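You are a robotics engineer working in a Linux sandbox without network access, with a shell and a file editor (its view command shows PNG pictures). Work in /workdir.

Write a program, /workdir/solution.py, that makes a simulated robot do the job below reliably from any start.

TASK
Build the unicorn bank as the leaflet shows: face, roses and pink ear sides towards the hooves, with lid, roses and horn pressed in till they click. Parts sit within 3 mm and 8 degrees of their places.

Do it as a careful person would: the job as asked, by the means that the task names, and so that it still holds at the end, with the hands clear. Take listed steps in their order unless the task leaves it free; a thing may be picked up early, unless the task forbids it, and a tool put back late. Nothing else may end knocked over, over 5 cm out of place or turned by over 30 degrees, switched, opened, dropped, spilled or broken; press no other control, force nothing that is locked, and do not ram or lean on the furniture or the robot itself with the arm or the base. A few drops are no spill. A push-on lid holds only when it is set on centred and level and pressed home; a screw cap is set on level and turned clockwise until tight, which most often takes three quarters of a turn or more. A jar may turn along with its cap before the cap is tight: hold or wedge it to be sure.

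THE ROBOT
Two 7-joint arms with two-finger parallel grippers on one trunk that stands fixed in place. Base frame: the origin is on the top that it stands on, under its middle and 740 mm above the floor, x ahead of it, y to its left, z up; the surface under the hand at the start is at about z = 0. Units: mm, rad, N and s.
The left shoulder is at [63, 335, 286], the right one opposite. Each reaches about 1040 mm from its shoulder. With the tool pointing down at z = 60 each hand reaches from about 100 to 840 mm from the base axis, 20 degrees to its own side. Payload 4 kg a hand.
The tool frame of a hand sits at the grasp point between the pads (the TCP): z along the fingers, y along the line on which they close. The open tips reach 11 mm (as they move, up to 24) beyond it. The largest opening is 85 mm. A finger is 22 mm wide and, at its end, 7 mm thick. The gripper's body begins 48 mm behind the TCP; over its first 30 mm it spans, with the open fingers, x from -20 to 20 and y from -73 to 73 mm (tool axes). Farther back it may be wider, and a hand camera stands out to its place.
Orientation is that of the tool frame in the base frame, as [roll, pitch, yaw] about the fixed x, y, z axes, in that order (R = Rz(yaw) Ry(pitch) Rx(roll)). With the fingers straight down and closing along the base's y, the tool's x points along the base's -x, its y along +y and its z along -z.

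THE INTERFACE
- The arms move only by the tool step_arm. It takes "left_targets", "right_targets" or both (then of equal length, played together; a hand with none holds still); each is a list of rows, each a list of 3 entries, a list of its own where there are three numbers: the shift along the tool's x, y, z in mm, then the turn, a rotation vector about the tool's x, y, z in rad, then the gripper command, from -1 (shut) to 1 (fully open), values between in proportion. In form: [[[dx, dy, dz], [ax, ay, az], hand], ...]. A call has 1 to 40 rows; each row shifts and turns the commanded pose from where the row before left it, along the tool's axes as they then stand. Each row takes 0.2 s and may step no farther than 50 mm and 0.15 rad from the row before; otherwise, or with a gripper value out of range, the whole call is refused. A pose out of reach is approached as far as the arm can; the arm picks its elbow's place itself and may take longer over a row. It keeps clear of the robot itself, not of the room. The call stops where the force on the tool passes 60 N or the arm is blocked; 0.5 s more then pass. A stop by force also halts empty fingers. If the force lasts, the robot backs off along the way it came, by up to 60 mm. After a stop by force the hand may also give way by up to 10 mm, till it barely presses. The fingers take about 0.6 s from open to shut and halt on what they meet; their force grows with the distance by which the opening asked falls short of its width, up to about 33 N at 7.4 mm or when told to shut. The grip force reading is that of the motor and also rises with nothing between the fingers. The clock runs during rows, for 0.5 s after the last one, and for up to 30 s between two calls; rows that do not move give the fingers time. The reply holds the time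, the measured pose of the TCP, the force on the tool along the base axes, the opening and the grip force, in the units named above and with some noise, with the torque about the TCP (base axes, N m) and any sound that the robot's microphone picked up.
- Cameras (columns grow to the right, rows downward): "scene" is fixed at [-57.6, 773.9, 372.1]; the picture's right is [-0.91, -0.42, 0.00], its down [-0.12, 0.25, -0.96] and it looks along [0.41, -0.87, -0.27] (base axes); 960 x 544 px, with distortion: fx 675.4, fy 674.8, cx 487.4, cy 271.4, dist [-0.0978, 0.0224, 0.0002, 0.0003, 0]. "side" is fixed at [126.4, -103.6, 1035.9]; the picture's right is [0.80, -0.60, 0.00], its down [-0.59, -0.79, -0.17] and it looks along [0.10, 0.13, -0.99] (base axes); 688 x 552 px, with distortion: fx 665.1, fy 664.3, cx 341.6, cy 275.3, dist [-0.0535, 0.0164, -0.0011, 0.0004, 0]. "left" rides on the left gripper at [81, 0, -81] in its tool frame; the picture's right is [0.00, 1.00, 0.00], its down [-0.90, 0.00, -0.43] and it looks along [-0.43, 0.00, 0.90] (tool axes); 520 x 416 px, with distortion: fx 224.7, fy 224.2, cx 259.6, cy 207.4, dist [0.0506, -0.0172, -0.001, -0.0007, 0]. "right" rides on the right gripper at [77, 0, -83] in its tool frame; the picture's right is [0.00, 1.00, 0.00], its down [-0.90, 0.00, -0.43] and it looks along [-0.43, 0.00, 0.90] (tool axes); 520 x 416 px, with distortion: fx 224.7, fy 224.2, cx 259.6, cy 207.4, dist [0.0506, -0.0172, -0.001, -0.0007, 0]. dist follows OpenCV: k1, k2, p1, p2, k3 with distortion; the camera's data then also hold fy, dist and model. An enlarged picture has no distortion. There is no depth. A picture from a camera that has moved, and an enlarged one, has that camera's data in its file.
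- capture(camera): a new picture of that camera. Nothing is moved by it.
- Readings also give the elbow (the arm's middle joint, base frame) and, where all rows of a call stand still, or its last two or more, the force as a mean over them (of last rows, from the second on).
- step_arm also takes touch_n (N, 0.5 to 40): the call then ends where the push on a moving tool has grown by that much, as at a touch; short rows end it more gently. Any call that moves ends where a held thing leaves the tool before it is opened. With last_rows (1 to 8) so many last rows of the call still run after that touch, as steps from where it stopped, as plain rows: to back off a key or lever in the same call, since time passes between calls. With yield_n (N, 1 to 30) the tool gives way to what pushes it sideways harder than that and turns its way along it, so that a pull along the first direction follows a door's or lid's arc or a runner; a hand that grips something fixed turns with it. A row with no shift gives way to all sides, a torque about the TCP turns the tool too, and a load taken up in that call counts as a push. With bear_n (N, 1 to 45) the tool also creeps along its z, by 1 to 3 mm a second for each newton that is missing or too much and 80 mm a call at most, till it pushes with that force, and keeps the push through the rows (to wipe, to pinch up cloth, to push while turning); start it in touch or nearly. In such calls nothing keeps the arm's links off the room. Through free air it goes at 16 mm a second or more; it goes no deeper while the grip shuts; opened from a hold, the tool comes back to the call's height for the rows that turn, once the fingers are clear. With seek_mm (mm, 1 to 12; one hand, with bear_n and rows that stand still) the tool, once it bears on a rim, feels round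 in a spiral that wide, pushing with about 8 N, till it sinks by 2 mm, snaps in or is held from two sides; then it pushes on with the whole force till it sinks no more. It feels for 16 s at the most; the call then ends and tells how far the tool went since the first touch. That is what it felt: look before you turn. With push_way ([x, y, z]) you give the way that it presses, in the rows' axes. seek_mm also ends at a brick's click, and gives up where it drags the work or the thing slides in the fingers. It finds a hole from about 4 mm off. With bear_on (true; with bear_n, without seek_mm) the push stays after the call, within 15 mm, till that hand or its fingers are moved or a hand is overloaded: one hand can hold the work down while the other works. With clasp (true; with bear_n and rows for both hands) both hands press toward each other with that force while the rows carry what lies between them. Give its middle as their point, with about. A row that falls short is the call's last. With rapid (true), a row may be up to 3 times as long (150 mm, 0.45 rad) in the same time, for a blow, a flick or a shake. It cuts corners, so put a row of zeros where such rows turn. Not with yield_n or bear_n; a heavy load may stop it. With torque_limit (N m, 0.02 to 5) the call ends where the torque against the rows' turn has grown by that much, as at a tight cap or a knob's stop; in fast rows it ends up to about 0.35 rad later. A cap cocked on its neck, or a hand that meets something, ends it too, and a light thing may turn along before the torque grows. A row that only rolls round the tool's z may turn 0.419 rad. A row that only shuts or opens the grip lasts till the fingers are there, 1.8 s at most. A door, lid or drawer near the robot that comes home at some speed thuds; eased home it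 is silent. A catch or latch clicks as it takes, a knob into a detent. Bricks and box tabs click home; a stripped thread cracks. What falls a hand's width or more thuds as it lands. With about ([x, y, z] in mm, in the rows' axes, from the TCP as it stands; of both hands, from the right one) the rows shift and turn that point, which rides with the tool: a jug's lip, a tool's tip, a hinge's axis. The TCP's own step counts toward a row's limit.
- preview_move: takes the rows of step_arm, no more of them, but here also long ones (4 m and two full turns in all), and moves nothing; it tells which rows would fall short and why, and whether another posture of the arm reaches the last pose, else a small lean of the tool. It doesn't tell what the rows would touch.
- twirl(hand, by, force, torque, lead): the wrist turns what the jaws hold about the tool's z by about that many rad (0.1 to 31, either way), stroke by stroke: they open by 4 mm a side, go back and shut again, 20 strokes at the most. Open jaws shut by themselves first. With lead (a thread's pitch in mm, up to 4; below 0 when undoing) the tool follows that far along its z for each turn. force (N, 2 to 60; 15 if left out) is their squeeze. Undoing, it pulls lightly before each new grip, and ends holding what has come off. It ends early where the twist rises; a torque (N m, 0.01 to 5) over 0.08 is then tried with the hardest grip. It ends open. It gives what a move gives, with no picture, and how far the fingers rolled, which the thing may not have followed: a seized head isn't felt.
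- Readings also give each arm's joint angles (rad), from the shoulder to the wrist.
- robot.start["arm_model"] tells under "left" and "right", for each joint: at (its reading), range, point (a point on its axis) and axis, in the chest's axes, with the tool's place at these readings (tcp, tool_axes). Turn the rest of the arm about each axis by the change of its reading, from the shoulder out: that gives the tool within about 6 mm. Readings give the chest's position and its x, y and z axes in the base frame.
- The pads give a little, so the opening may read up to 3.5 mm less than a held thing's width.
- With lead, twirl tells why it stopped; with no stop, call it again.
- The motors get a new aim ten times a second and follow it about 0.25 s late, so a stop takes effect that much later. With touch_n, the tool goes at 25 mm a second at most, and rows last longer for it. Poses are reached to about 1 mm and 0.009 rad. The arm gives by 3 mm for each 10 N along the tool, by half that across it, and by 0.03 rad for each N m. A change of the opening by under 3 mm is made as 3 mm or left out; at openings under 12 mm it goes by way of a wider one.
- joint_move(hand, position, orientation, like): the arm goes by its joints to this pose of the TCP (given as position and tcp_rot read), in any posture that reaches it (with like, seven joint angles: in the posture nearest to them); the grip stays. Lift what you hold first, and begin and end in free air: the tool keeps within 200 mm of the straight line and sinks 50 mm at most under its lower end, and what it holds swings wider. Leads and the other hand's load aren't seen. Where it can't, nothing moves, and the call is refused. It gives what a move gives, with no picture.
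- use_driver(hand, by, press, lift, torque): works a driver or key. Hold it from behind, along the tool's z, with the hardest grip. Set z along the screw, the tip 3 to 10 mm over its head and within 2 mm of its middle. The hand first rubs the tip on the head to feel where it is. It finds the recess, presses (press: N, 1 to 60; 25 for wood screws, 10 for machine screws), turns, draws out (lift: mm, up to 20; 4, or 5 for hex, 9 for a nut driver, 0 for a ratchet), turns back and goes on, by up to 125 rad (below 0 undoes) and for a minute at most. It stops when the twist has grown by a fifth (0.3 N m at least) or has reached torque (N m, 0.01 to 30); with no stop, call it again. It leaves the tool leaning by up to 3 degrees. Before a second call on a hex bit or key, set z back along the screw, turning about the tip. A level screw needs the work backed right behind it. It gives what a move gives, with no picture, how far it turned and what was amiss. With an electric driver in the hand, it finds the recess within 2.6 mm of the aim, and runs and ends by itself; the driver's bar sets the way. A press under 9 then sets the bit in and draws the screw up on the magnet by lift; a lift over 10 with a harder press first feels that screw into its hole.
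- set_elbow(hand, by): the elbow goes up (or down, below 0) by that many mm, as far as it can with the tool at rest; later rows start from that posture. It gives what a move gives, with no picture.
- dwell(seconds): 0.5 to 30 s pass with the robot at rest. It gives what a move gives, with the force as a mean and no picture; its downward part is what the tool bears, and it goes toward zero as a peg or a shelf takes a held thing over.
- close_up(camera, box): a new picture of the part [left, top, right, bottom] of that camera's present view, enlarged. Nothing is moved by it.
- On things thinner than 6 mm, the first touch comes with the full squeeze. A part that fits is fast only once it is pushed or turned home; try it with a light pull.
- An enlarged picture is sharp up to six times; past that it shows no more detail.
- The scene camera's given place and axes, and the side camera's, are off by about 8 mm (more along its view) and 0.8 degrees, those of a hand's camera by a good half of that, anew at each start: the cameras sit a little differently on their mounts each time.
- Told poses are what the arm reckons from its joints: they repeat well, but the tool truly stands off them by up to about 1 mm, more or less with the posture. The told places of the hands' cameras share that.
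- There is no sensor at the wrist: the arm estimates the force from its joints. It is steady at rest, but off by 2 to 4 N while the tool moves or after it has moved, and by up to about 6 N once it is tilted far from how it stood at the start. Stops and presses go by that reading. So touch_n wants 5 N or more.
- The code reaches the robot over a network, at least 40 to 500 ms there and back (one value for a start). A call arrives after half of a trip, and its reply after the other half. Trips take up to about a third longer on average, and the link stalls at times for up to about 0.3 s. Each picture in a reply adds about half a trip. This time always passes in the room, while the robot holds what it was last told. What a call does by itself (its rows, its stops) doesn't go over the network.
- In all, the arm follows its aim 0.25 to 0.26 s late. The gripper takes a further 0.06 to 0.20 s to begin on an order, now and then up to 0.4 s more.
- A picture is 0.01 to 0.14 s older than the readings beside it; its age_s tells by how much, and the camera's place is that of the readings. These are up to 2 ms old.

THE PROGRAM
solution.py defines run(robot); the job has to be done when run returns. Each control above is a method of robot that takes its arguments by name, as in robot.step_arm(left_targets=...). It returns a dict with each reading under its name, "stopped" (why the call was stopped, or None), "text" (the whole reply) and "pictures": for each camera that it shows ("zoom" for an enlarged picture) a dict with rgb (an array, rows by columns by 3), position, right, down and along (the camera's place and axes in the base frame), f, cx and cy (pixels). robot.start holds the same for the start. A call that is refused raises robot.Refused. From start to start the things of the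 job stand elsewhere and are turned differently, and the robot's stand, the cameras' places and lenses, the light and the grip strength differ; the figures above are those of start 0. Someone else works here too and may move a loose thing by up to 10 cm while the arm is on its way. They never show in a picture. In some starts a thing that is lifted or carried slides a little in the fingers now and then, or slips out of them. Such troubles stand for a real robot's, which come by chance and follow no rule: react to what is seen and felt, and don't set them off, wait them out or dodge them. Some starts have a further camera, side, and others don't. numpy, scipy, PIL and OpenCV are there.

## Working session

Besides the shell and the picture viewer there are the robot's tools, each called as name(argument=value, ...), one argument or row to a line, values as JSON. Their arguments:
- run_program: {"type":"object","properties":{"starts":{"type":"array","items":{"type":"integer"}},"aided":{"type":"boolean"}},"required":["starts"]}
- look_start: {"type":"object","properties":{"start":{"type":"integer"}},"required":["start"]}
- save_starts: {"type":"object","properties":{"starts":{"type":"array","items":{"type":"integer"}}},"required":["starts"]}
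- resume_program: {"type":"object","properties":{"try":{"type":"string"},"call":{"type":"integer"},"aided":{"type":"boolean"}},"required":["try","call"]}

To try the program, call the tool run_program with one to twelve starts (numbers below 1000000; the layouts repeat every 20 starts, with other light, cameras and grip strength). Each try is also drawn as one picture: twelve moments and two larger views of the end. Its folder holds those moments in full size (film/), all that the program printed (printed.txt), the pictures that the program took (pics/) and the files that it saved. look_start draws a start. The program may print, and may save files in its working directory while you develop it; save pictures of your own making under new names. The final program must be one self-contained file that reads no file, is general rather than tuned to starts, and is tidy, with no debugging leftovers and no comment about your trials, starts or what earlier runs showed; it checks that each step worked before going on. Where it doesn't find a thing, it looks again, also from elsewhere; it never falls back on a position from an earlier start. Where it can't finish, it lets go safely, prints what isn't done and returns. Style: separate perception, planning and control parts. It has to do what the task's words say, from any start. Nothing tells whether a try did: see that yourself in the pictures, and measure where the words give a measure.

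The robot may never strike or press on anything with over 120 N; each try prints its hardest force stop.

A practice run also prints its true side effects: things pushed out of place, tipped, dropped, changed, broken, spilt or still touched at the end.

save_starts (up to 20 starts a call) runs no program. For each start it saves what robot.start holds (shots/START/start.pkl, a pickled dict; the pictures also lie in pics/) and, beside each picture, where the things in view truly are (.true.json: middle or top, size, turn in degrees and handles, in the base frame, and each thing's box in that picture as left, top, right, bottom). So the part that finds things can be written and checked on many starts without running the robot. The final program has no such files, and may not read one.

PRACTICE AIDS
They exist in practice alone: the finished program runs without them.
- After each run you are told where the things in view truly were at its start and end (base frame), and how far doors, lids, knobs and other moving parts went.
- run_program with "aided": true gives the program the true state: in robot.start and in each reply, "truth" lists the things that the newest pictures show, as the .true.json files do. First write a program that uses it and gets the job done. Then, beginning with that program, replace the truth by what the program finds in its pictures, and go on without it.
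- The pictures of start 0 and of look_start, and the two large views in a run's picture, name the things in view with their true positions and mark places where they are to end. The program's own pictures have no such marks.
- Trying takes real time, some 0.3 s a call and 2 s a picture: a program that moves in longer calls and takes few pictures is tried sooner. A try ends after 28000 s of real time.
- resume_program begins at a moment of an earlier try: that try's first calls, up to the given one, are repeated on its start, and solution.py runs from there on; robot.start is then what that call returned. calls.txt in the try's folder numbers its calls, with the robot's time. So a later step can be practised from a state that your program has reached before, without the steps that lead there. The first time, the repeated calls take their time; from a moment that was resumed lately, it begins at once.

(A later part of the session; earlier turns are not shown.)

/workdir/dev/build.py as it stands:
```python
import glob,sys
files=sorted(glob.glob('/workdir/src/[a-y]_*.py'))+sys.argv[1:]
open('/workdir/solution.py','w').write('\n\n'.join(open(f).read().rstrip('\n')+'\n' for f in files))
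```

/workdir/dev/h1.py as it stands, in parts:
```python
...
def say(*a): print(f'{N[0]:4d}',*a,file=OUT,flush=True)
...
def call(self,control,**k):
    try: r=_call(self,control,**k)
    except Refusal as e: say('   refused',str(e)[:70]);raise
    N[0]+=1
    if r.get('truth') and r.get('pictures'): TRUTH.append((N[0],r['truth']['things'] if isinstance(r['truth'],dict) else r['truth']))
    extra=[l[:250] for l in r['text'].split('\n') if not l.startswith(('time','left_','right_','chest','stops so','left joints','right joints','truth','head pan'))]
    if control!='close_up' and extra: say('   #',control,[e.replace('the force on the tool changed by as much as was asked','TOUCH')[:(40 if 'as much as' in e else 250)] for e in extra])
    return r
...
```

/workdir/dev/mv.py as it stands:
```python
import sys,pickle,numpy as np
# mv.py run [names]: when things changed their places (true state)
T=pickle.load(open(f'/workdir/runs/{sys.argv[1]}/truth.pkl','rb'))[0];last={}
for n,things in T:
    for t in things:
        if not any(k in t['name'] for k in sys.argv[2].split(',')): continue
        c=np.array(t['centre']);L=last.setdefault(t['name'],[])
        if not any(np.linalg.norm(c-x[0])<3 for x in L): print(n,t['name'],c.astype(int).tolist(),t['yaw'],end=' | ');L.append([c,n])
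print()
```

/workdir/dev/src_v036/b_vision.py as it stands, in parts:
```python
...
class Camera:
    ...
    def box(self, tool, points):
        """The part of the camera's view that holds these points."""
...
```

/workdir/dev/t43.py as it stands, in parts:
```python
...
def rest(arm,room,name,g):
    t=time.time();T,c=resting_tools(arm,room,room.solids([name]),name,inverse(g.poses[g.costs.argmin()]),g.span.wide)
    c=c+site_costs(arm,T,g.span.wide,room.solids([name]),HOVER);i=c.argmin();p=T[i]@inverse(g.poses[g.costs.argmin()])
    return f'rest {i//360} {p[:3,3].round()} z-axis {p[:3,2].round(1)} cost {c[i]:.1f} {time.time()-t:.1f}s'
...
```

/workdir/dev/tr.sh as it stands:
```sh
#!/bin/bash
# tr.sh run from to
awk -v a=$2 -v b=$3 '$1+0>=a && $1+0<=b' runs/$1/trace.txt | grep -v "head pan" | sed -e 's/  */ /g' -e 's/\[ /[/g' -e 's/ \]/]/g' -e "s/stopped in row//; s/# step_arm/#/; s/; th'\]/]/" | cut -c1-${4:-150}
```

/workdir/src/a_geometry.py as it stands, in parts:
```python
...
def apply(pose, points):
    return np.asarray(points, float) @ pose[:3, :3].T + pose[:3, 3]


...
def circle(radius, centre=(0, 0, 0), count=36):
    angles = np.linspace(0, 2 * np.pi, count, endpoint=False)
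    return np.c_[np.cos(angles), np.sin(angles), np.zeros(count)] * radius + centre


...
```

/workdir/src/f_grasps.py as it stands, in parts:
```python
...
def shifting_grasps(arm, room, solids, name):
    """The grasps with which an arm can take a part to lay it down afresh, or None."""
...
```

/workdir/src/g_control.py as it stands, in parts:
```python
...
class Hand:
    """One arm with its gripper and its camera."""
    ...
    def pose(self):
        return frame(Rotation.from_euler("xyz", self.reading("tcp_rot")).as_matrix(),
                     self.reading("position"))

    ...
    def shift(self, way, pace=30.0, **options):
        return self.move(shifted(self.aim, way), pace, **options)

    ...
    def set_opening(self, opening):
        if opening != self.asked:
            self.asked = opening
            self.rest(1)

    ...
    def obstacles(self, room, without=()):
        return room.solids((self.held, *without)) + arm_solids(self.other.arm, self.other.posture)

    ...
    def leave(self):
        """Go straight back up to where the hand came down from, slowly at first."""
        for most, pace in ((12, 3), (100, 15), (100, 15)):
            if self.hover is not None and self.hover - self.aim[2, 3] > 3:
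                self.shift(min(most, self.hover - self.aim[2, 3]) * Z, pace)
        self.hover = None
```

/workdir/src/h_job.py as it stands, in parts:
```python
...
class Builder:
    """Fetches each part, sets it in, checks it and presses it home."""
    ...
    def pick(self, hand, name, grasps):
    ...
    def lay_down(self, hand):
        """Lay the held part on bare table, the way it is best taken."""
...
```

```bash
cd /workdir && cat dev/eg.py; cat dev/er.sh; cat dev/ed.py; cat dev/t49.py | head -40
```

```text
import sys,re,glob
for f in sorted(sum((glob.glob(f'/workdir/runs/{r}_start*/trace.txt') for r in sys.argv[1:]),[])):
    L=open(f).read().split('\n');cur=None
    for l in L:
        if re.search(r'\d+ pick \w+ (left|right) ear',l):
            if cur: print(cur)
            cur=f.split('/')[-2][-2:]+' '+l.split()[0]
        elif re.search(r'\d+ pick ',l):
            if cur: print(cur)
            cur=None
        elif cur:
            if ' grasp ' in l:
                v=[float(x) for x in re.findall(r'-?\d+\.?\d*',l)[1:]]
                if abs(v[4])<.01 and abs(v[5])>.8: cur=None;continue
                cur+=f' pt {v[3:6]} camz {v[8]} tilt {v[9]:.0f}'
            elif ' leave ' in l and 'op=' not in cur and 'END' not in cur: w=l.split();cur+=f' op={w[4]}/{w[5]}N tips {w[7]}'
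            elif 'END' not in cur:
                if '!!' in l: cur+=' !!'+l.split(':',1)[1][:32]+' END'
                elif 'lay_down' in l: cur+=' lay'
                elif 'peck' in l: cur+='x' if 'False' in l else ' IN'
                elif 'sounded' in l: cur+=' s'+l.split()[-1]+' '
                elif ' held ' in l and 'thing' not in l: cur+=' h'+l.split()[-1]
                elif ' fit ' in l and ' ear ' in l or ' check ' in l: cur+=' END'
    if cur: print(cur)
#!/bin/bash
# er.sh run from to : trace without the routine lines
awk -v a=${2:-0} -v b=${3:-9999} '$1+0>=a && $1+0<=b' runs/$1/trace.txt | grep -v "read \|  # \|leave\|fit lid\|fit cup\|advance\|not where\|confirm\|has not been\|fit horn\|set_in\|insert\| pick \| check \|grasps (" | sed -e 's/  */ /g' -e 's/\[ /[/g' -e 's/ \]/]/g' -e 's/ \[[0-9]*s\]//; s/; the commanded pose.*//; s/array(//g; s/ cam \[[^]]*\]//; s/\(left\|right\) ear/\1/g; s/_grasps//; s/ [0-9.]*s$//; s/depth [0-9.]* //; s/the right arm stopped on its way: stopped (right hand): //' | awk '{if($2=="peck"&&$3=="False"){printf "x%s,%s,%s ",$5,$6,$7; p=1} else {if(p)print ""; p=0; print}}' | cut -c1-${4:-120}
def sub(f,a,b):
    f='/workdir/src/'+{'a':'a_geometry','b':'b_vision','c':'c_finders','d':'d_arm','e':'e_routes','f':'f_grasps','g':'g_control','h':'h_job'}[f]+'.py'
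    s=open(f).read();assert s.count(a)==1,(f,s.count(a),a);open(f,'w').write(s.replace(a,b))
def between(f,a,b,new):
    f='/workdir/src/'+{'a':'a_geometry','b':'b_vision','c':'c_finders','d':'d_arm','e':'e_routes','f':'f_grasps','g':'g_control','h':'h_job'}[f]+'.py'
    s=open(f).read();assert s.count(a)==1,(f,s.count(a),a);i=s.index(a);j=s.index(b,i+1) if b else len(s);open(f,'w').write(s[:i]+new+s[j:])
from lib import *
import time,functools
@functools.lru_cache(None)
def meta(run):
    run='/workdir/runs/'+run;LOG=pickle.load(open(run+'/log.pkl','rb'));files=sorted(glob.glob(run+'/pics/*_zoom.png'),key=lambda f:int(os.path.basename(f).split('_')[0]))[-len(LOG):]
    st=pickle.load(open(run+'/start.pkl','rb'));C={h:Camera(st['pictures'][h],tool_of(st,h)) for h in('left','right')}
    return {l[0]:(l,f) for l,f in zip(LOG,files)},C,dict(pickle.load(open(run+'/truth.pkl','rb'))[0]),pickle.load(open(run+'/states.pkl','rb'))
def view(run,n):
    M,C,_,_=meta(run);l,f=M[n];d=json.load(open(f[:-4]+'.json'));d=d.get('camera',d);d['rgb']=cv2.imread(f)[...,::-1]
    c=copy.copy(C[l[1]]);c.mount=l[2];c.calibrated=l[6];v=View(d,c,l[4],[]);v.blockers=l[3];v.opening=l[5];v.file=f;v.side=l[1];return v
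def state(run,n):
    st=[x for _,x in meta(run)[3] if x['n']<n];return st[-1] if st else None
def dataset(runs):
    out=[]
    for run in runs:
        M,C,T,S=meta(run)
        for n in M:
            st=state(run,n)
            if st is None or 'lid' not in st['built'] or any(h[4] for h in st['hands']): continue
            v=view(run,n);ears=[t for t in T.get(n,[]) if 'foam ear' in t['name'] and t['centre'][2]<33]
            near=[t for t in ears if v.holds(v.project(np.array(t['centre'],float)),0)]
            ears=[t for t in ears if v.holds(v.project(np.array(t['centre'],float)),22*v.scale(np.array(t['centre']))) and v.sees(np.array([t['centre']],float))[0]]
            out.append((run,n,v.focal,ears,near,v.scale(v.at_height(v.size/2,10))))
    return out
def masked(v,st,margin=2):
    room=Room();room.poses=st['poses'];room.built=st['built']
    keep=[k for k in EAR_SLOTS if k in room.poses and not(k in room.built or abs(room.poses[k][2,3]-21)<2.5 and is_upright(room.poses[k]))]
    return v.past(map(boxes_of,room.things(['board','rack',*keep])),margin)
RUNS=[f'{r}_start{s}' for r in('034','035') for s in(41,42,43,44)]+[f'036_start{s}' for s in(41,42,43,44,46,50,51,53)]
if __name__=='__main__':
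    D=dataset(RUNS);P={};pickle.dump(D,open('ears.pkl','wb'))
    for run,n,f,ears,near,sc in D:
        for t in ears:
            P.setdefault((run,tuple(np.round(np.array(t['centre'])/6).astype(int))),[]).append((n,f,t['centre'],t['tilt']))
    for k,l in P.items(): print(k[0],l[0][2],l[0][3],'survey',sum(x[1]<500 for x in l),'zoom',sum(x[1]>=500 for x in l))
    print(len(D),sorted(set(round(d[2],-2) for d in D)))
```

```bash
cd /workdir && sed -i "s/if ' grasp ' in l:/if re.search(r'^ *\\\\d+ +grasp ',l):/" dev/eg.py && python3 dev/eg.py 037 | cut -c1-170
```

```text
41 171 pt [-0.46, 0.88, 0.11] camz -0.21 tilt 0 op=48.8/2.9N tips 1.5 lay !! it has left the fingers END
41 210 pt [-0.0, 1.0, 0.01] camz -0.08 tilt 0 op=49.3/3.2N tips 1.6 lay END
41 234 pt [0.0, 0.5, -0.87] camz -0.5 tilt 60 op=21.6/9.7N tips 10.1 h0.26 !! the left ear does not show in t END
41 260 pt [0.0, 0.64, -0.77] camz -0.64 tilt 51 op=22.0/10.0N tips 9.0 h0.76 h0.6 h0.63 s0.2 xxxxxxxx !! it does not go in END
41 363 pt [-0.05, -1.0, 0.0] camz -0.04 tilt 0 op=48.8/3.2N tips 10.4 lay END
41 389 pt [-0.0, -0.77, -0.64] camz 0.77 tilt 41 op=22.4/10.7N tips 7.9 lay END
41 413 pt [0.0, 0.5, -0.87] camz -0.5 tilt 60 op=22.4/9.0N tips 10.0 h0.72 h0.61 s-0.6  IN END
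41 459 pt [0.0, 0.64, -0.77] camz -0.64 tilt 51 op=22.4/9.5N tips 9.0 h0.79 h0.83 s-0.5  IN END
42 196 pt [0.0, -0.77, -0.64] camz 0.77 tilt 40 op=22.4/12.1N tips 16.8 lay END
42 220 pt [0.0, -0.5, -0.87] camz -0.5 tilt 61 op=21.6/13.5N tips 9.8 lay END
42 244 pt [0.0, -0.5, -0.87] camz -0.5 tilt 60 op=21.6/13.1N tips 9.7 lay END
42 269 pt [-0.0, -0.5, -0.87] camz -0.5 tilt 60 op=21.6/12.7N tips 9.8 lay !! the left hand has no grasp for  END
42 294 pt [-0.0, -0.5, -0.87] camz -0.5 tilt 60 op=21.6/13.2N tips 9.8 lay END
42 319 pt [-0.0, -0.5, -0.87] camz -0.5 tilt 60 op=21.6/13.5N tips 9.7 lay END
42 344 pt [-0.0, -0.5, -0.87] camz -0.5 tilt 60 op=21.6/12.6N tips 9.7 lay END
42 369 pt [0.0, -0.5, -0.87] camz -0.5 tilt 60 op=21.2/13.6N tips 9.7 lay !! the left hand has no grasp for  END
42 396 pt [-0.0, -1.0, -0.0] camz -1.0 tilt 15 op=22.4/12.6N tips 3.8 lay !! it has left the fingers END
42 429 pt [-0.0, -0.5, -0.87] camz -0.5 tilt 60 op=21.6/12.9N tips 10.4 lay !! the right arm stopped on its wa END
42 485 pt [-0.0, -1.0, -0.0] camz -1.0 tilt 1 op=21.6/15.6N tips 1.1 lay END
42 508 pt [-0.0, -0.5, -0.87] camz -0.5 tilt 60 op=21.2/13.2N tips 10.6 lay END
42 532 pt [-0.0, 0.5, -0.87] camz -0.5 tilt 60 op=21.6/12.8N tips 10.6 h0.74 h0.69 s-0.1 xxx IN END
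42 600 pt [-0.33, -0.92, 0.2] camz -0.98 tilt 0 op=24.0/17.1N tips 9.8 lay !! it has left the fingers END
42 641 pt [-0.89, 0.15, 0.43] camz -0.72 tilt 20 op=12.8/17.3N tips 13.1 lay !! it has left the fingers END
42 680 pt [0.0, -0.97, -0.26] camz 0.97 tilt 37 op=22.4/12.3N tips 22.2 lay END
42 704 pt [0.0, -0.5, -0.87] camz -0.5 tilt 61 op=21.2/12.8N tips 10.8 lay END
42 728 pt [0.0, 0.5, -0.87] camz -0.5 tilt 61 op=21.6/12.6N tips 10.5 h0.74 h0.67 s-0.4  IN END
43 172 pt [0.0, -0.97, -0.26] camz 0.97 tilt 15 op=21.2/18.6N tips 13.1 lay END
43 196 pt [-0.0, -0.5, -0.87] camz -0.5 tilt 60 op=20.9/14.9N tips 10.3 lay END
43 223 pt [-0.0, -0.5, -0.87] camz -0.5 tilt 59 op=21.2/18.5N tips 10.1 lay END
43 249 pt [0.0, -0.5, -0.87] camz -0.5 tilt 60 op=21.2/16.0N tips 10.1 lay !! the left hand has no grasp for  END
43 273 pt [-0.0, -0.5, -0.87] camz -0.5 tilt 60 op=21.2/18.0N tips 10.1 lay END
43 297 pt [-0.0, -0.5, -0.87] camz -0.5 tilt 59 op=21.2/15.1N tips 10.2 lay END
43 321 pt [0.0, -0.5, -0.87] camz -0.5 tilt 60 op=21.2/15.5N tips 10.4 lay END
43 345 pt [0.0, -0.5, -0.87] camz -0.5 tilt 59 op=21.2/15.7N tips 10.1 lay !! the left hand has no grasp for  END
43 372 pt [-0.0, -1.0, -0.0] camz -1.0 tilt 1 op=21.2/18.9N tips 1.3 lay END
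43 395 pt [0.0, -0.5, -0.87] camz -0.5 tilt 61 op=21.2/14.6N tips 10.8 lay END
43 417 pt [-0.0, -0.5, -0.87] camz -0.5 tilt 60 op=21.2/15.8N tips 11.0 lay END
43 440 pt [0.0, -0.5, -0.87] camz -0.5 tilt 61 op=20.9/15.2N tips 10.4 lay !! the right hand has no grasp for END
43 467 pt [0.0, -0.5, -0.87] camz -0.5 tilt 60 op=21.2/15.4N tips 10.4 lay END
43 489 pt [0.0, -0.5, -0.87] camz -0.5 tilt 60 op=21.2/15.2N tips 10.4 lay END
43 511 pt [0.0, -0.5, -0.87] camz -0.5 tilt 60 op=21.2/16.6N tips 10.3 lay END
43 533 pt [-0.0, -0.5, -0.87] camz -0.5 tilt 60 op=21.2/15.7N tips 10.6 lay !! the left hand has no grasp for  END
43 558 pt [0.0, -0.5, -0.87] camz -0.5 tilt 60 op=20.9/16.6N tips 10.8 lay END
43 582 pt [0.0, 0.5, -0.87] camz -0.5 tilt 61 op=21.2/15.3N tips 11.0 h0.75 !! no clear way for the right hand END
43 646 pt [0.03, -0.94, 0.34] camz -0.93 tilt 20 op=29.9/25.8N tips 14.0 lay END
43 671 pt [-0.0, -0.77, -0.64] camz 0.77 tilt 47 op=21.6/15.9N tips 29.0 lay END
43 695 pt [-0.0, -0.71, -0.71] camz 0.71 tilt 52 !! the right ear has moved END
43 706 pt [0.0, -0.87, -0.5] camz 0.87 tilt 49 op=21.2/18.8N tips 34.7 lay END
43 885 pt [0.0, -0.77, -0.64] camz 0.77 tilt 58 op=21.6/16.4N tips 32.8 lay END
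43 908 pt [-0.0, 0.5, -0.87] camz -0.5 tilt 59 op=21.2/19.2N tips 10.5 h0.72 h0.66 s-0.7  IN END
43 947 pt [0.0, 0.64, -0.77] camz -0.64 tilt 50 op=21.2/18.8N tips 9.4 h0.75 h0.7 h0.64 s0.2  IN END
47 158 !! no clear way for the right hand END
47 237 pt [0.0, 0.87, -0.5] camz -0.87 tilt 28 op=21.1/18.8N tips 15.4 lay END
47 263 pt [-0.0, 0.71, -0.71] camz -0.71 tilt 38 op=21.5/15.5N tips 8.5 lay END
47 287 pt [0.0, 0.5, -0.87] camz -0.5 tilt 54 op=22.6/11.5N tips 9.8 h0.8 h0.77 s-0.5  IN END
47 340 pt [-0.33, 0.94, -0.02] camz 0.08 tilt 20 op=46.6/6.7N tips 5.7 lay END
47 365 pt [-0.0, 0.64, -0.77] camz -0.64 tilt 50 op=21.5/12.9N tips 9.4 h0.8 h0.84 s-0.5  IN END
48 198 pt [-0.0, 0.87, -0.5] camz 0.87 tilt 30 op=22.3/9.7N tips 14.6 lay END
48 221 pt [0.08, 1.0, -0.01] camz 1.0 tilt 0 op=22.3/9.0N tips 0.2 lay END
48 246 pt [-0.0, 0.87, -0.5] camz 0.87 tilt 30 op=22.3/9.9N tips 6.2 lay END
48 268 pt [-0.0, 0.71, -0.71] camz -0.71 tilt 46 op=22.3/9.4N tips 8.2 lay !! it has left the fingers END
48 301 pt [-0.0, 0.5, -0.87] camz -0.5 tilt 60 op=22.1/8.9N tips 9.8 h0.7 h0.63 s-0.5 xx IN END
48 380 pt [0.28, 0.95, 0.14] camz -0.98 tilt 0 op=22.1/12.7N tips 9.5 lay END
48 404 pt [0.1, 0.99, 0.01] camz -0.99 tilt 0 op=22.3/9.7N tips 0.2 lay END
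48 427 pt [-0.0, 1.0, -0.0] camz -1.0 tilt 4 !! the fingers shut to 15.6 mm END
48 448 pt [-0.0, 0.97, -0.26] camz 0.97 tilt 14 op=22.3/9.5N tips 3.7 lay END
48 469 pt [-0.0, 0.5, -0.87] camz -0.5 tilt 59 op=21.6/10.4N tips 9.9 h0.76 h0.64 s-0.9 xxxx IN END
49 190 pt [-0.6, 0.01, 0.8] camz 0.6 tilt 20 op=3.1/34.2N tips 4.1 lay END
49 225 pt [0.0, 0.77, -0.64] camz -0.77 tilt 40 op=22.1/12.6N tips 8.5 h0.76 h0.74 s-0.6  IN END
49 308 pt [-0.03, -1.0, -0.0] camz -0.1 tilt 0 op=41.2/0.1N tips 14.1 lay END
49 353 pt [-0.37, -0.93, -0.05] camz 0.15 tilt 20 !! the fingers shut to 0.0 mm END
49 380 pt [-0.0, -0.5, -0.87] camz -0.5 tilt 60 op=21.1/16.3N tips 19.0 lay !! it has left the fingers END
49 417 pt [-0.0, 0.5, -0.87] camz -0.5 tilt 59 op=22.1/10.9N tips 10.1 h0.73 !! the right arm stopped on its wa END
49 455 pt [0.0, 0.87, -0.5] camz -0.87 tilt 15 !! the fingers shut to 0.0 mm END
49 492 pt [-0.0, 0.87, -0.5] camz -0.87 tilt 29 op=22.1/13.6N tips 6.1 h0.82 !! no clear way for the right hand END
49 515 pt [-0.0, 0.5, -0.87] camz -0.5 tilt 62 op=21.1/16.7N tips 10.7 h0.72 h0.58 s-0.3  IN END
51 167 pt [0.0, 1.0, -0.0] camz -1.0 tilt 1 op=22.4/12.5N tips 9.9 lay END
51 189 pt [0.0, 0.5, -0.87] camz -0.5 tilt 60 op=21.6/12.5N tips 10.5 h0.74 h0.64 s-1.0 x IN END
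51 272 pt [0.12, -0.8, 0.59] camz 0.8 tilt 20 op=22.0/11.8N tips 4.5 lay END
51 298 pt [0.0, -0.77, -0.64] camz 0.77 tilt 39 op=22.4/12.3N tips 7.7 lay END
51 321 pt [-0.0, 0.5, -0.87] camz -0.5 tilt 60 op=21.2/12.6N tips 10.4 h0.72 h0.64 s-0.7 x IN END
54 248 pt [-0.48, -0.87, -0.06] camz -0.07 tilt 0 !! the fingers shut to 32.0 mm END
54 271 pt [-0.01, -1.0, 0.01] camz 0.13 tilt 0 op=49.7/2.5N tips 1.3 lay !! it has left the fingers END
54 312 pt [0.68, -0.71, -0.19] camz -0.14 tilt 40 !! the right ear has moved END
54 380 pt [0.32, -0.94, 0.1] camz -0.25 tilt 20 op=45.2/1.9N tips 14.0 lay !! it has left the fingers END
54 418 pt [0.58, -0.78, 0.24] camz -0.26 tilt 40 op=48.4/0.1N tips 17.6 lay END
54 457 pt [0.58, -0.78, 0.24] camz -0.26 tilt 40 op=30.0/6.2N tips 17.4 lay !! the right arm stopped on its wa END
54 497 pt [0.11, -0.94, 0.31] camz -0.91 tilt 20 op=22.8/7.5N tips 25.5 lay END
54 523 pt [-0.0, -0.5, -0.87] camz -0.5 tilt 60 op=22.4/8.0N tips 10.3 lay !! it has left the fingers END
54 566 pt [-0.0, -0.5, -0.87] camz -0.5 tilt 60 op=22.8/8.2N tips 9.8 lay !! the right arm stopped on its wa END
```

```bash
cd /workdir && dev/tr.sh 037_start42 205 272 | cut -c1-190
```

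```text
 206 leave left open 22.4 12.1 tips 16.8 [-0.7 4.2 6.2]
 208 lay_down left [937s]
 213 leave left open 31.6 0.0 tips 8.6 [0.9 1.4 0.]
 218 fit left ear [254.4 -285. 3.3] yaw -123.9 tilt 80.4 0.93 [-0.1 -0.5 -3.6]
 220 fit left ear [255.2 -285.6 2.2] yaw -121.7 tilt 90.7 0.75 [-0.6 0.2 0.]
 220 building_grasps None 0.1s
 220 shifting_grasps (3, 2.9, 32) 0.0s
 220 pick left left ear [992s]
 222 grasp [-0. 9.59 6.61] point [0. -0.5 -0.87] cam [-0. 0.87 -0.5] tilt 61
 223 confirm [0. 0. 0.]
 230 leave left open 21.6 13.5 tips 9.8 [0. 1.9 2.2]
 232 lay_down left [1042s]
 237 leave left open 31.6 0.1 tips 11.7 [0.5 3.6 0.9]
 241 fit left ear [287.8 -321.4 3.8] yaw -118.4 tilt 79.7 0.95 [-0.1 -0.3 -4.2]
 244 fit left ear [288.1 -321.5 1.7] yaw -118.4 tilt 89.8 0.72 [-0.1 -0.2 0.2]
 244 building_grasps None 0.1s
 244 shifting_grasps (3, 2.8, 32) 0.0s
 244 pick left left ear [1103s]
 246 grasp [0. 9.59 6.61] point [0. -0.5 -0.87] cam [-0. 0.87 -0.5] tilt 60
 247 confirm [0. 0. 0.]
 254 leave left open 21.6 13.1 tips 9.7 [0.6 1.9 0.6]
 256 lay_down left [1150s]
 261 leave left open 31.6 0.0 tips 11.0 [-0.7 2.6 1.]
 266 fit left ear [287.3 -321.7 3.4] yaw -118.5 tilt 79.4 0.95 [0.3 -0.1 -3.9]
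 269 fit left ear [287.7 -321.9 1.6] yaw -119.2 tilt 89.8 0.71 [0.2 0. 0.3]
 269 building_grasps None 0.1s
 269 shifting_grasps (3, 2.8, 32) 0.0s
 269 pick left left ear [1210s]
 271 grasp [-0. 9.59 6.61] point [-0. -0.5 -0.87] cam [-0. 0.87 -0.5] tilt 60
 272 confirm [0. 0. 0.]
```

```bash
cd /workdir && cat > dev/x16.py <<'EOF'
RESUME=('037_start42',220)
def show(h,label):
    r=h.rig.call('close_up',camera=h.side,box=h.camera.box(h.pose,circle(45,count=8)@(h.pose@h.camera.mount)[:3,:3].T+apply(h.pose,(0,0,20))))
    T=r['truth']['things'] if isinstance(r['truth'],dict) else r['truth']
    e=[t for t in T if 'foam ear' in t['name']]
    est=h.pose@h.grip
    say('SHOW',label,'est',apply(est,13.75*Z).round(1),'z',est[:3,2].round(2),'y',est[:3,1].round(2),[{k:v for k,v in t.items() if k not in('box','name')} for t in e],h.force)
def let_go(self,hand,opening):
    show(hand,'down')
    self.room.poses[hand.held]=hand.pose@hand.grip
    hand.set_opening(opening);hand.held=None;hand.rest(2);show(hand,'open')
    hand.shift(12*Z,3);show(hand,'up12')
    hand.leave();show(hand,'left')
Builder.let_go=let_go
_tr=Hand.travel
def travel(self,*a,**k):
    r=_tr(self,*a,**k)
    if self.held: show(self,'hover')
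    return r
Hand.travel=travel
def build(self):
    h=self.rig.hands[0];room=self.room;name='left ear'
    self.pick(h,name,shifting_grasps(h.arm,room,h.obstacles(room,[name]),name));show(h,'picked')
    self.lay_down(h)
Builder.build=build
Builder.finish=lambda s:None
EOF
python3 dev/build.py dev/h1.py dev/x16.py
```

```text
(no output)
```

resume_program(
  try="037_start42",
  call=220,
  aided=true,
)

```text
start 42: the program ran to its end; ended at 519 s after 26 calls; force stops 0; side effects: none; picture: runs/038_start42/film.png
truly, at the start (base frame, mm): bank cup middle [275.0, 100.0, 45.0], turned -90.0 degrees; face sleeve middle [339.0, 427.0, 50.0], turned -177.0 degrees; foam ear middle [315.0, -50.0, 35.0], turned -90.0 degrees; foam ear middle [315.0, -105.0, 35.0], turned -90.0 degrees; maned bank lid middle [176.0, 253.0, 26.0], turned 105.0 degrees; peg rose middle [364.0, -194.0, 19.0], turned -74.0 degrees; peg rose middle [139.0, -20.0, 10.0], turned -142.0 degrees; peg rose middle [356.0, -242.0, 10.0], turned 10.0 degrees; peg horn middle [342.0, 10.0, 12.0], turned 50.0 degrees; leaflet middle [506.0, 79.0, 133.0], turned -88.0 degrees; bank second parts board middle [275.0, -105.0, 11.0], turned -90.0 degrees; bank first parts board middle [285.0, 328.0, 5.0], turned -88.0 degrees
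truly, at the end (base frame, mm): bank cup middle [274.0, 100.0, 45.0], turned -90.0 degrees; face sleeve middle [281.0, 99.0, 47.0], turned -90.0 degrees; foam ear middle [276.0, -315.0, 2.0], turned -121.0 degrees; foam ear middle [315.0, -106.0, 35.0], turned -90.0 degrees; maned bank lid middle [282.0, 100.0, 99.0], turned -91.0 degrees; peg rose middle [364.0, -196.0, 19.0], turned -74.0 degrees; peg rose middle [139.0, -20.0, 10.0], turned -142.0 degrees; peg rose middle [356.0, -242.0, 10.0], turned 10.0 degrees; peg horn middle [342.0, 10.0, 12.0], turned 56.0 degrees; bank second parts board middle [275.0, -106.0, 11.0], turned -90.0 degrees
```

```bash
cd /workdir && cut -c1-330 runs/038_start42/trace.txt; ls runs/038_start42/pics | tail -12; python3 - <<'EOF'
import cv2,glob,numpy as np
fs=sorted(glob.glob('/workdir/runs/038_start42/pics/*_zoom.png'),key=lambda f:int(f.split('/')[-1].split('_')[0]))[-6:]
ims=[cv2.resize(cv2.imread(f),(400,320)) for f in fs]
cv2.imwrite('/workdir/dev/v.png',np.vstack([np.hstack(ims[:3]),np.hstack(ims[3:])]))
EOF
```

```text
 220   shifting_grasps (3, 2.9, 32) 0.0s
 220 pick left left ear [662s]
 222  grasp [-0.    9.59  6.61] point [ 0.   -0.5  -0.87] cam [-0.    0.87 -0.5 ] tilt 61
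 223  confirm [0. 0. 0.]
 230  leave left open 21.6 13.0 tips 9.7 [-0.3  2.5  1.1]
 233 SHOW picked est [ 243.2 -279.1   59.8] z [-0.84  0.54 -0.01] y [0.01 0.02 1.  ] [{'centre': [243.0, -279.0, 60.0], 'size': [25.0, 4.0, 51.0], 'yaw': -123.0, 'tilt': 90, 'foot_top_z': [58.0, 62.0]}, {'centre': [315.0, -106.0, 35.0], 'size': [25.0, 4.0, 51.0], 'yaw': -90.0, 'tilt': 0, 'foot_top_z': [9.0, 60.0]}] [ 0.8  1.6 -0
 233 lay_down left [697s]
 235 SHOW hover est [ 275.5 -315.    57. ] z [-0.87  0.5   0.  ] y [ 0. -0.  1.] [{'centre': [276.0, -315.0, 58.0], 'size': [25.0, 4.0, 51.0], 'yaw': -121.0, 'tilt': 90, 'foot_top_z': [55.0, 60.0]}, {'centre': [315.0, -106.0, 35.0], 'size': [25.0, 4.0, 51.0], 'yaw': -90.0, 'tilt': 0, 'foot_top_z': [9.0, 60.0]}] [0.3 2.  0. ]
 238 SHOW down est [ 275.1 -314.8    2.6] z [-0.86  0.5  -0.  ] y [-0. -0.  1.] [{'centre': [276.0, -315.0, 3.0], 'size': [25.0, 4.0, 51.0], 'yaw': -121.0, 'tilt': 90, 'foot_top_z': [1.0, 6.0]}, {'centre': [315.0, -106.0, 35.0], 'size': [25.0, 4.0, 51.0], 'yaw': -90.0, 'tilt': 0, 'foot_top_z': [9.0, 60.0]}] [0.4 3.1 0.7]
 241 SHOW open est [ 275.1 -314.9    2.9] z [-0.86  0.5   0.  ] y [ 0. -0.  1.] [{'centre': [276.0, -315.0, 2.0], 'size': [25.0, 4.0, 51.0], 'yaw': -121.0, 'tilt': 90, 'foot_top_z': [0.0, 4.0]}, {'centre': [315.0, -106.0, 35.0], 'size': [25.0, 4.0, 51.0], 'yaw': -90.0, 'tilt': 0, 'foot_top_z': [9.0, 60.0]}] [0.5 3.1 0.6]
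 243 SHOW up12 est [ 275.4 -315.3   14.7] z [-0.86  0.5   0.  ] y [ 0. -0.  1.] [{'centre': [276.0, -315.0, 2.0], 'size': [25.0, 4.0, 51.0], 'yaw': -121.0, 'tilt': 90, 'foot_top_z': [0.0, 4.0]}, {'centre': [315.0, -106.0, 35.0], 'size': [25.0, 4.0, 51.0], 'yaw': -90.0, 'tilt': 0, 'foot_top_z': [9.0, 60.0]}] [0.5 3.1 0.2]
 243  leave left open 31.6 0.0 tips 22.8 [0.5 3.1 0.2]
 246 SHOW left est [ 275.7 -314.8   58.4] z [-0.86  0.5   0.  ] y [ 0. -0.  1.] [{'centre': [276.0, -315.0, 2.0], 'size': [25.0, 4.0, 51.0], 'yaw': -121.0, 'tilt': 90, 'foot_top_z': [0.0, 4.0]}, {'centre': [315.0, -106.0, 35.0], 'size': [25.0, 4.0, 51.0], 'yaw': -90.0, 'tilt': 0, 'foot_top_z': [9.0, 60.0]}] [0.8 2.2 0.3]
 246 end [724s]
275_zoom.json
275_zoom.png
277_zoom.json
277_zoom.png
280_zoom.json
280_zoom.png
283_zoom.json
283_zoom.png
285_zoom.json
285_zoom.png
288_zoom.json
288_zoom.png
```

View /workdir/dev/v.png

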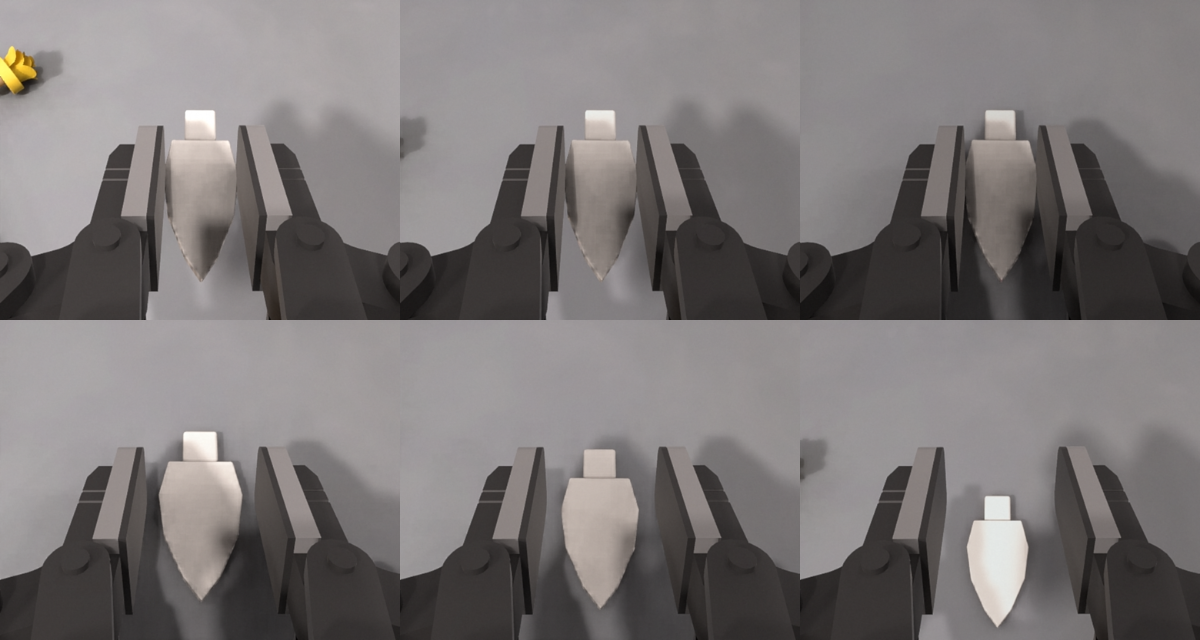

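```bash
cd /workdir && for s in 41 42 43 47 48 49 51 54; do echo -n "$s: "; grep " leave " runs/037_start$s/trace.txt | awk '$6>2{printf "%s/%s ",$5,$6}' | cut -c1-150; echo; done; dev/tr.sh 037_start54 520 560 | cut -c1-200; python3 dev/mv.py 037_start54 ear 2>&1 | tail -30 | cut -c1-160
```

```text
41: 3.5/16.9 5.5/13.9 0.0/12.2 3.5/17.6 48.8/2.9 48.4/2.6 49.3/3.2 21.6/9.7 22.0/10.0 21.6/8.8 3.5/17.4 48.8/3.2 22.4/10.7 22.4/9.0 22.4/9.5 

42: 3.2/32.4 4.8/25.4 4.8/24.4 0.0/26.9 3.2/31.6 22.4/12.1 21.6/13.5 21.6/13.1 21.6/12.7 21.6/13.2 21.6/13.5 21.6/12.6 21.2/13.6 22.4/12.6 21.6/12.9 3.2/3

43: 3.2/39.0 4.7/30.6 0.0/34.4 3.2/39.0 21.2/18.6 20.9/14.9 21.2/18.5 21.2/16.0 21.2/18.0 21.2/15.1 21.2/15.5 21.2/15.7 21.2/18.9 21.2/14.6 21.2/15.8 20.9

47: 3.7/29.5 4.8/22.3 0.0/23.8 3.3/28.8 3.3/29.2 21.1/18.8 21.5/15.5 22.6/11.5 46.6/6.7 21.5/12.9 

48: 3.6/22.3 3.1/23.0 5.3/17.4 0.0/16.5 3.6/21.9 22.3/9.7 22.3/9.0 22.3/9.9 22.3/9.4 22.1/8.9 3.6/22.1 22.1/12.7 22.3/9.7 22.3/9.5 21.6/10.4 

49: 3.6/33.7 4.8/26.2 0.0/28.5 3.1/33.9 3.1/34.2 22.1/12.6 3.1/34.2 21.1/16.3 22.1/10.9 22.1/13.6 21.1/16.7 

51: 3.2/29.6 4.8/22.2 0.0/27.0 3.2/29.3 22.4/12.5 21.6/12.5 3.2/28.5 22.0/11.8 22.4/12.3 21.2/12.6 

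54: 3.2/17.7 6.4/7.8 0.0/11.9 3.6/17.6 3.6/17.5 49.7/2.5 30.0/6.2 22.8/7.5 22.4/8.0 22.8/8.2 

 521 fit right ear [215.5 -82.3 3.8] yaw -146.0 tilt 80.6 0.94 [0.2 0.1 -4.]
 523 fit right ear [215.7 -82.7 2.2] yaw -144.0 tilt 90.3 0.74 [0.1 0.4 -0.2]
 523 building_grasps None 0.0s
 523 shifting_grasps (1, 3.3, 32) 0.0s
 523 pick right right ear [2359s]
 527 grasp [-0. 9.59 6.61] point [-0. -0.5 -0.87] cam [-0. 0.87 -0.5] tilt 60
 528 confirm [0. 0. 0.]
 531 # [' 11 (right hand): TOUCH; t']
 533 leave right open 22.4 8.0 tips 10.3 [1.1 0.7 2.8]
 535 # [' 3 (right hand): the held thing left the tool; the commanded pose is now the measured one']
 535 lay_down right [2399s]
 541 !! right ear: it has left the fingers
 541 leave right open 18.9 0.1 tips 16.2 [0.1 0.3 -1.]
 543 survey ['right ear'] [2437s]
 550 fit right ear [215.9 -85.3 7.3] yaw -147.8 tilt 92.9 0.95 [-0.4 1.9 -4.6]
 557 read 6 blue [377 -389 11]; board [319 171 0]; cup [370 -37 0] -91; horn [275 -173 14]; leaflet [525 -21 0]; left ear [320 -86 3]; pink [247 -150 
 557 advance right right ear [2488s]
6 foam ear [339, -187, 35] -88.0 | 6 foam ear [341, -242, 35] -88.0 | 145 foam ear [333, -87, 4] -98.0 | 231 foam ear [360, -136, 8] -77.0 | 269 foam ear [366, 
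```

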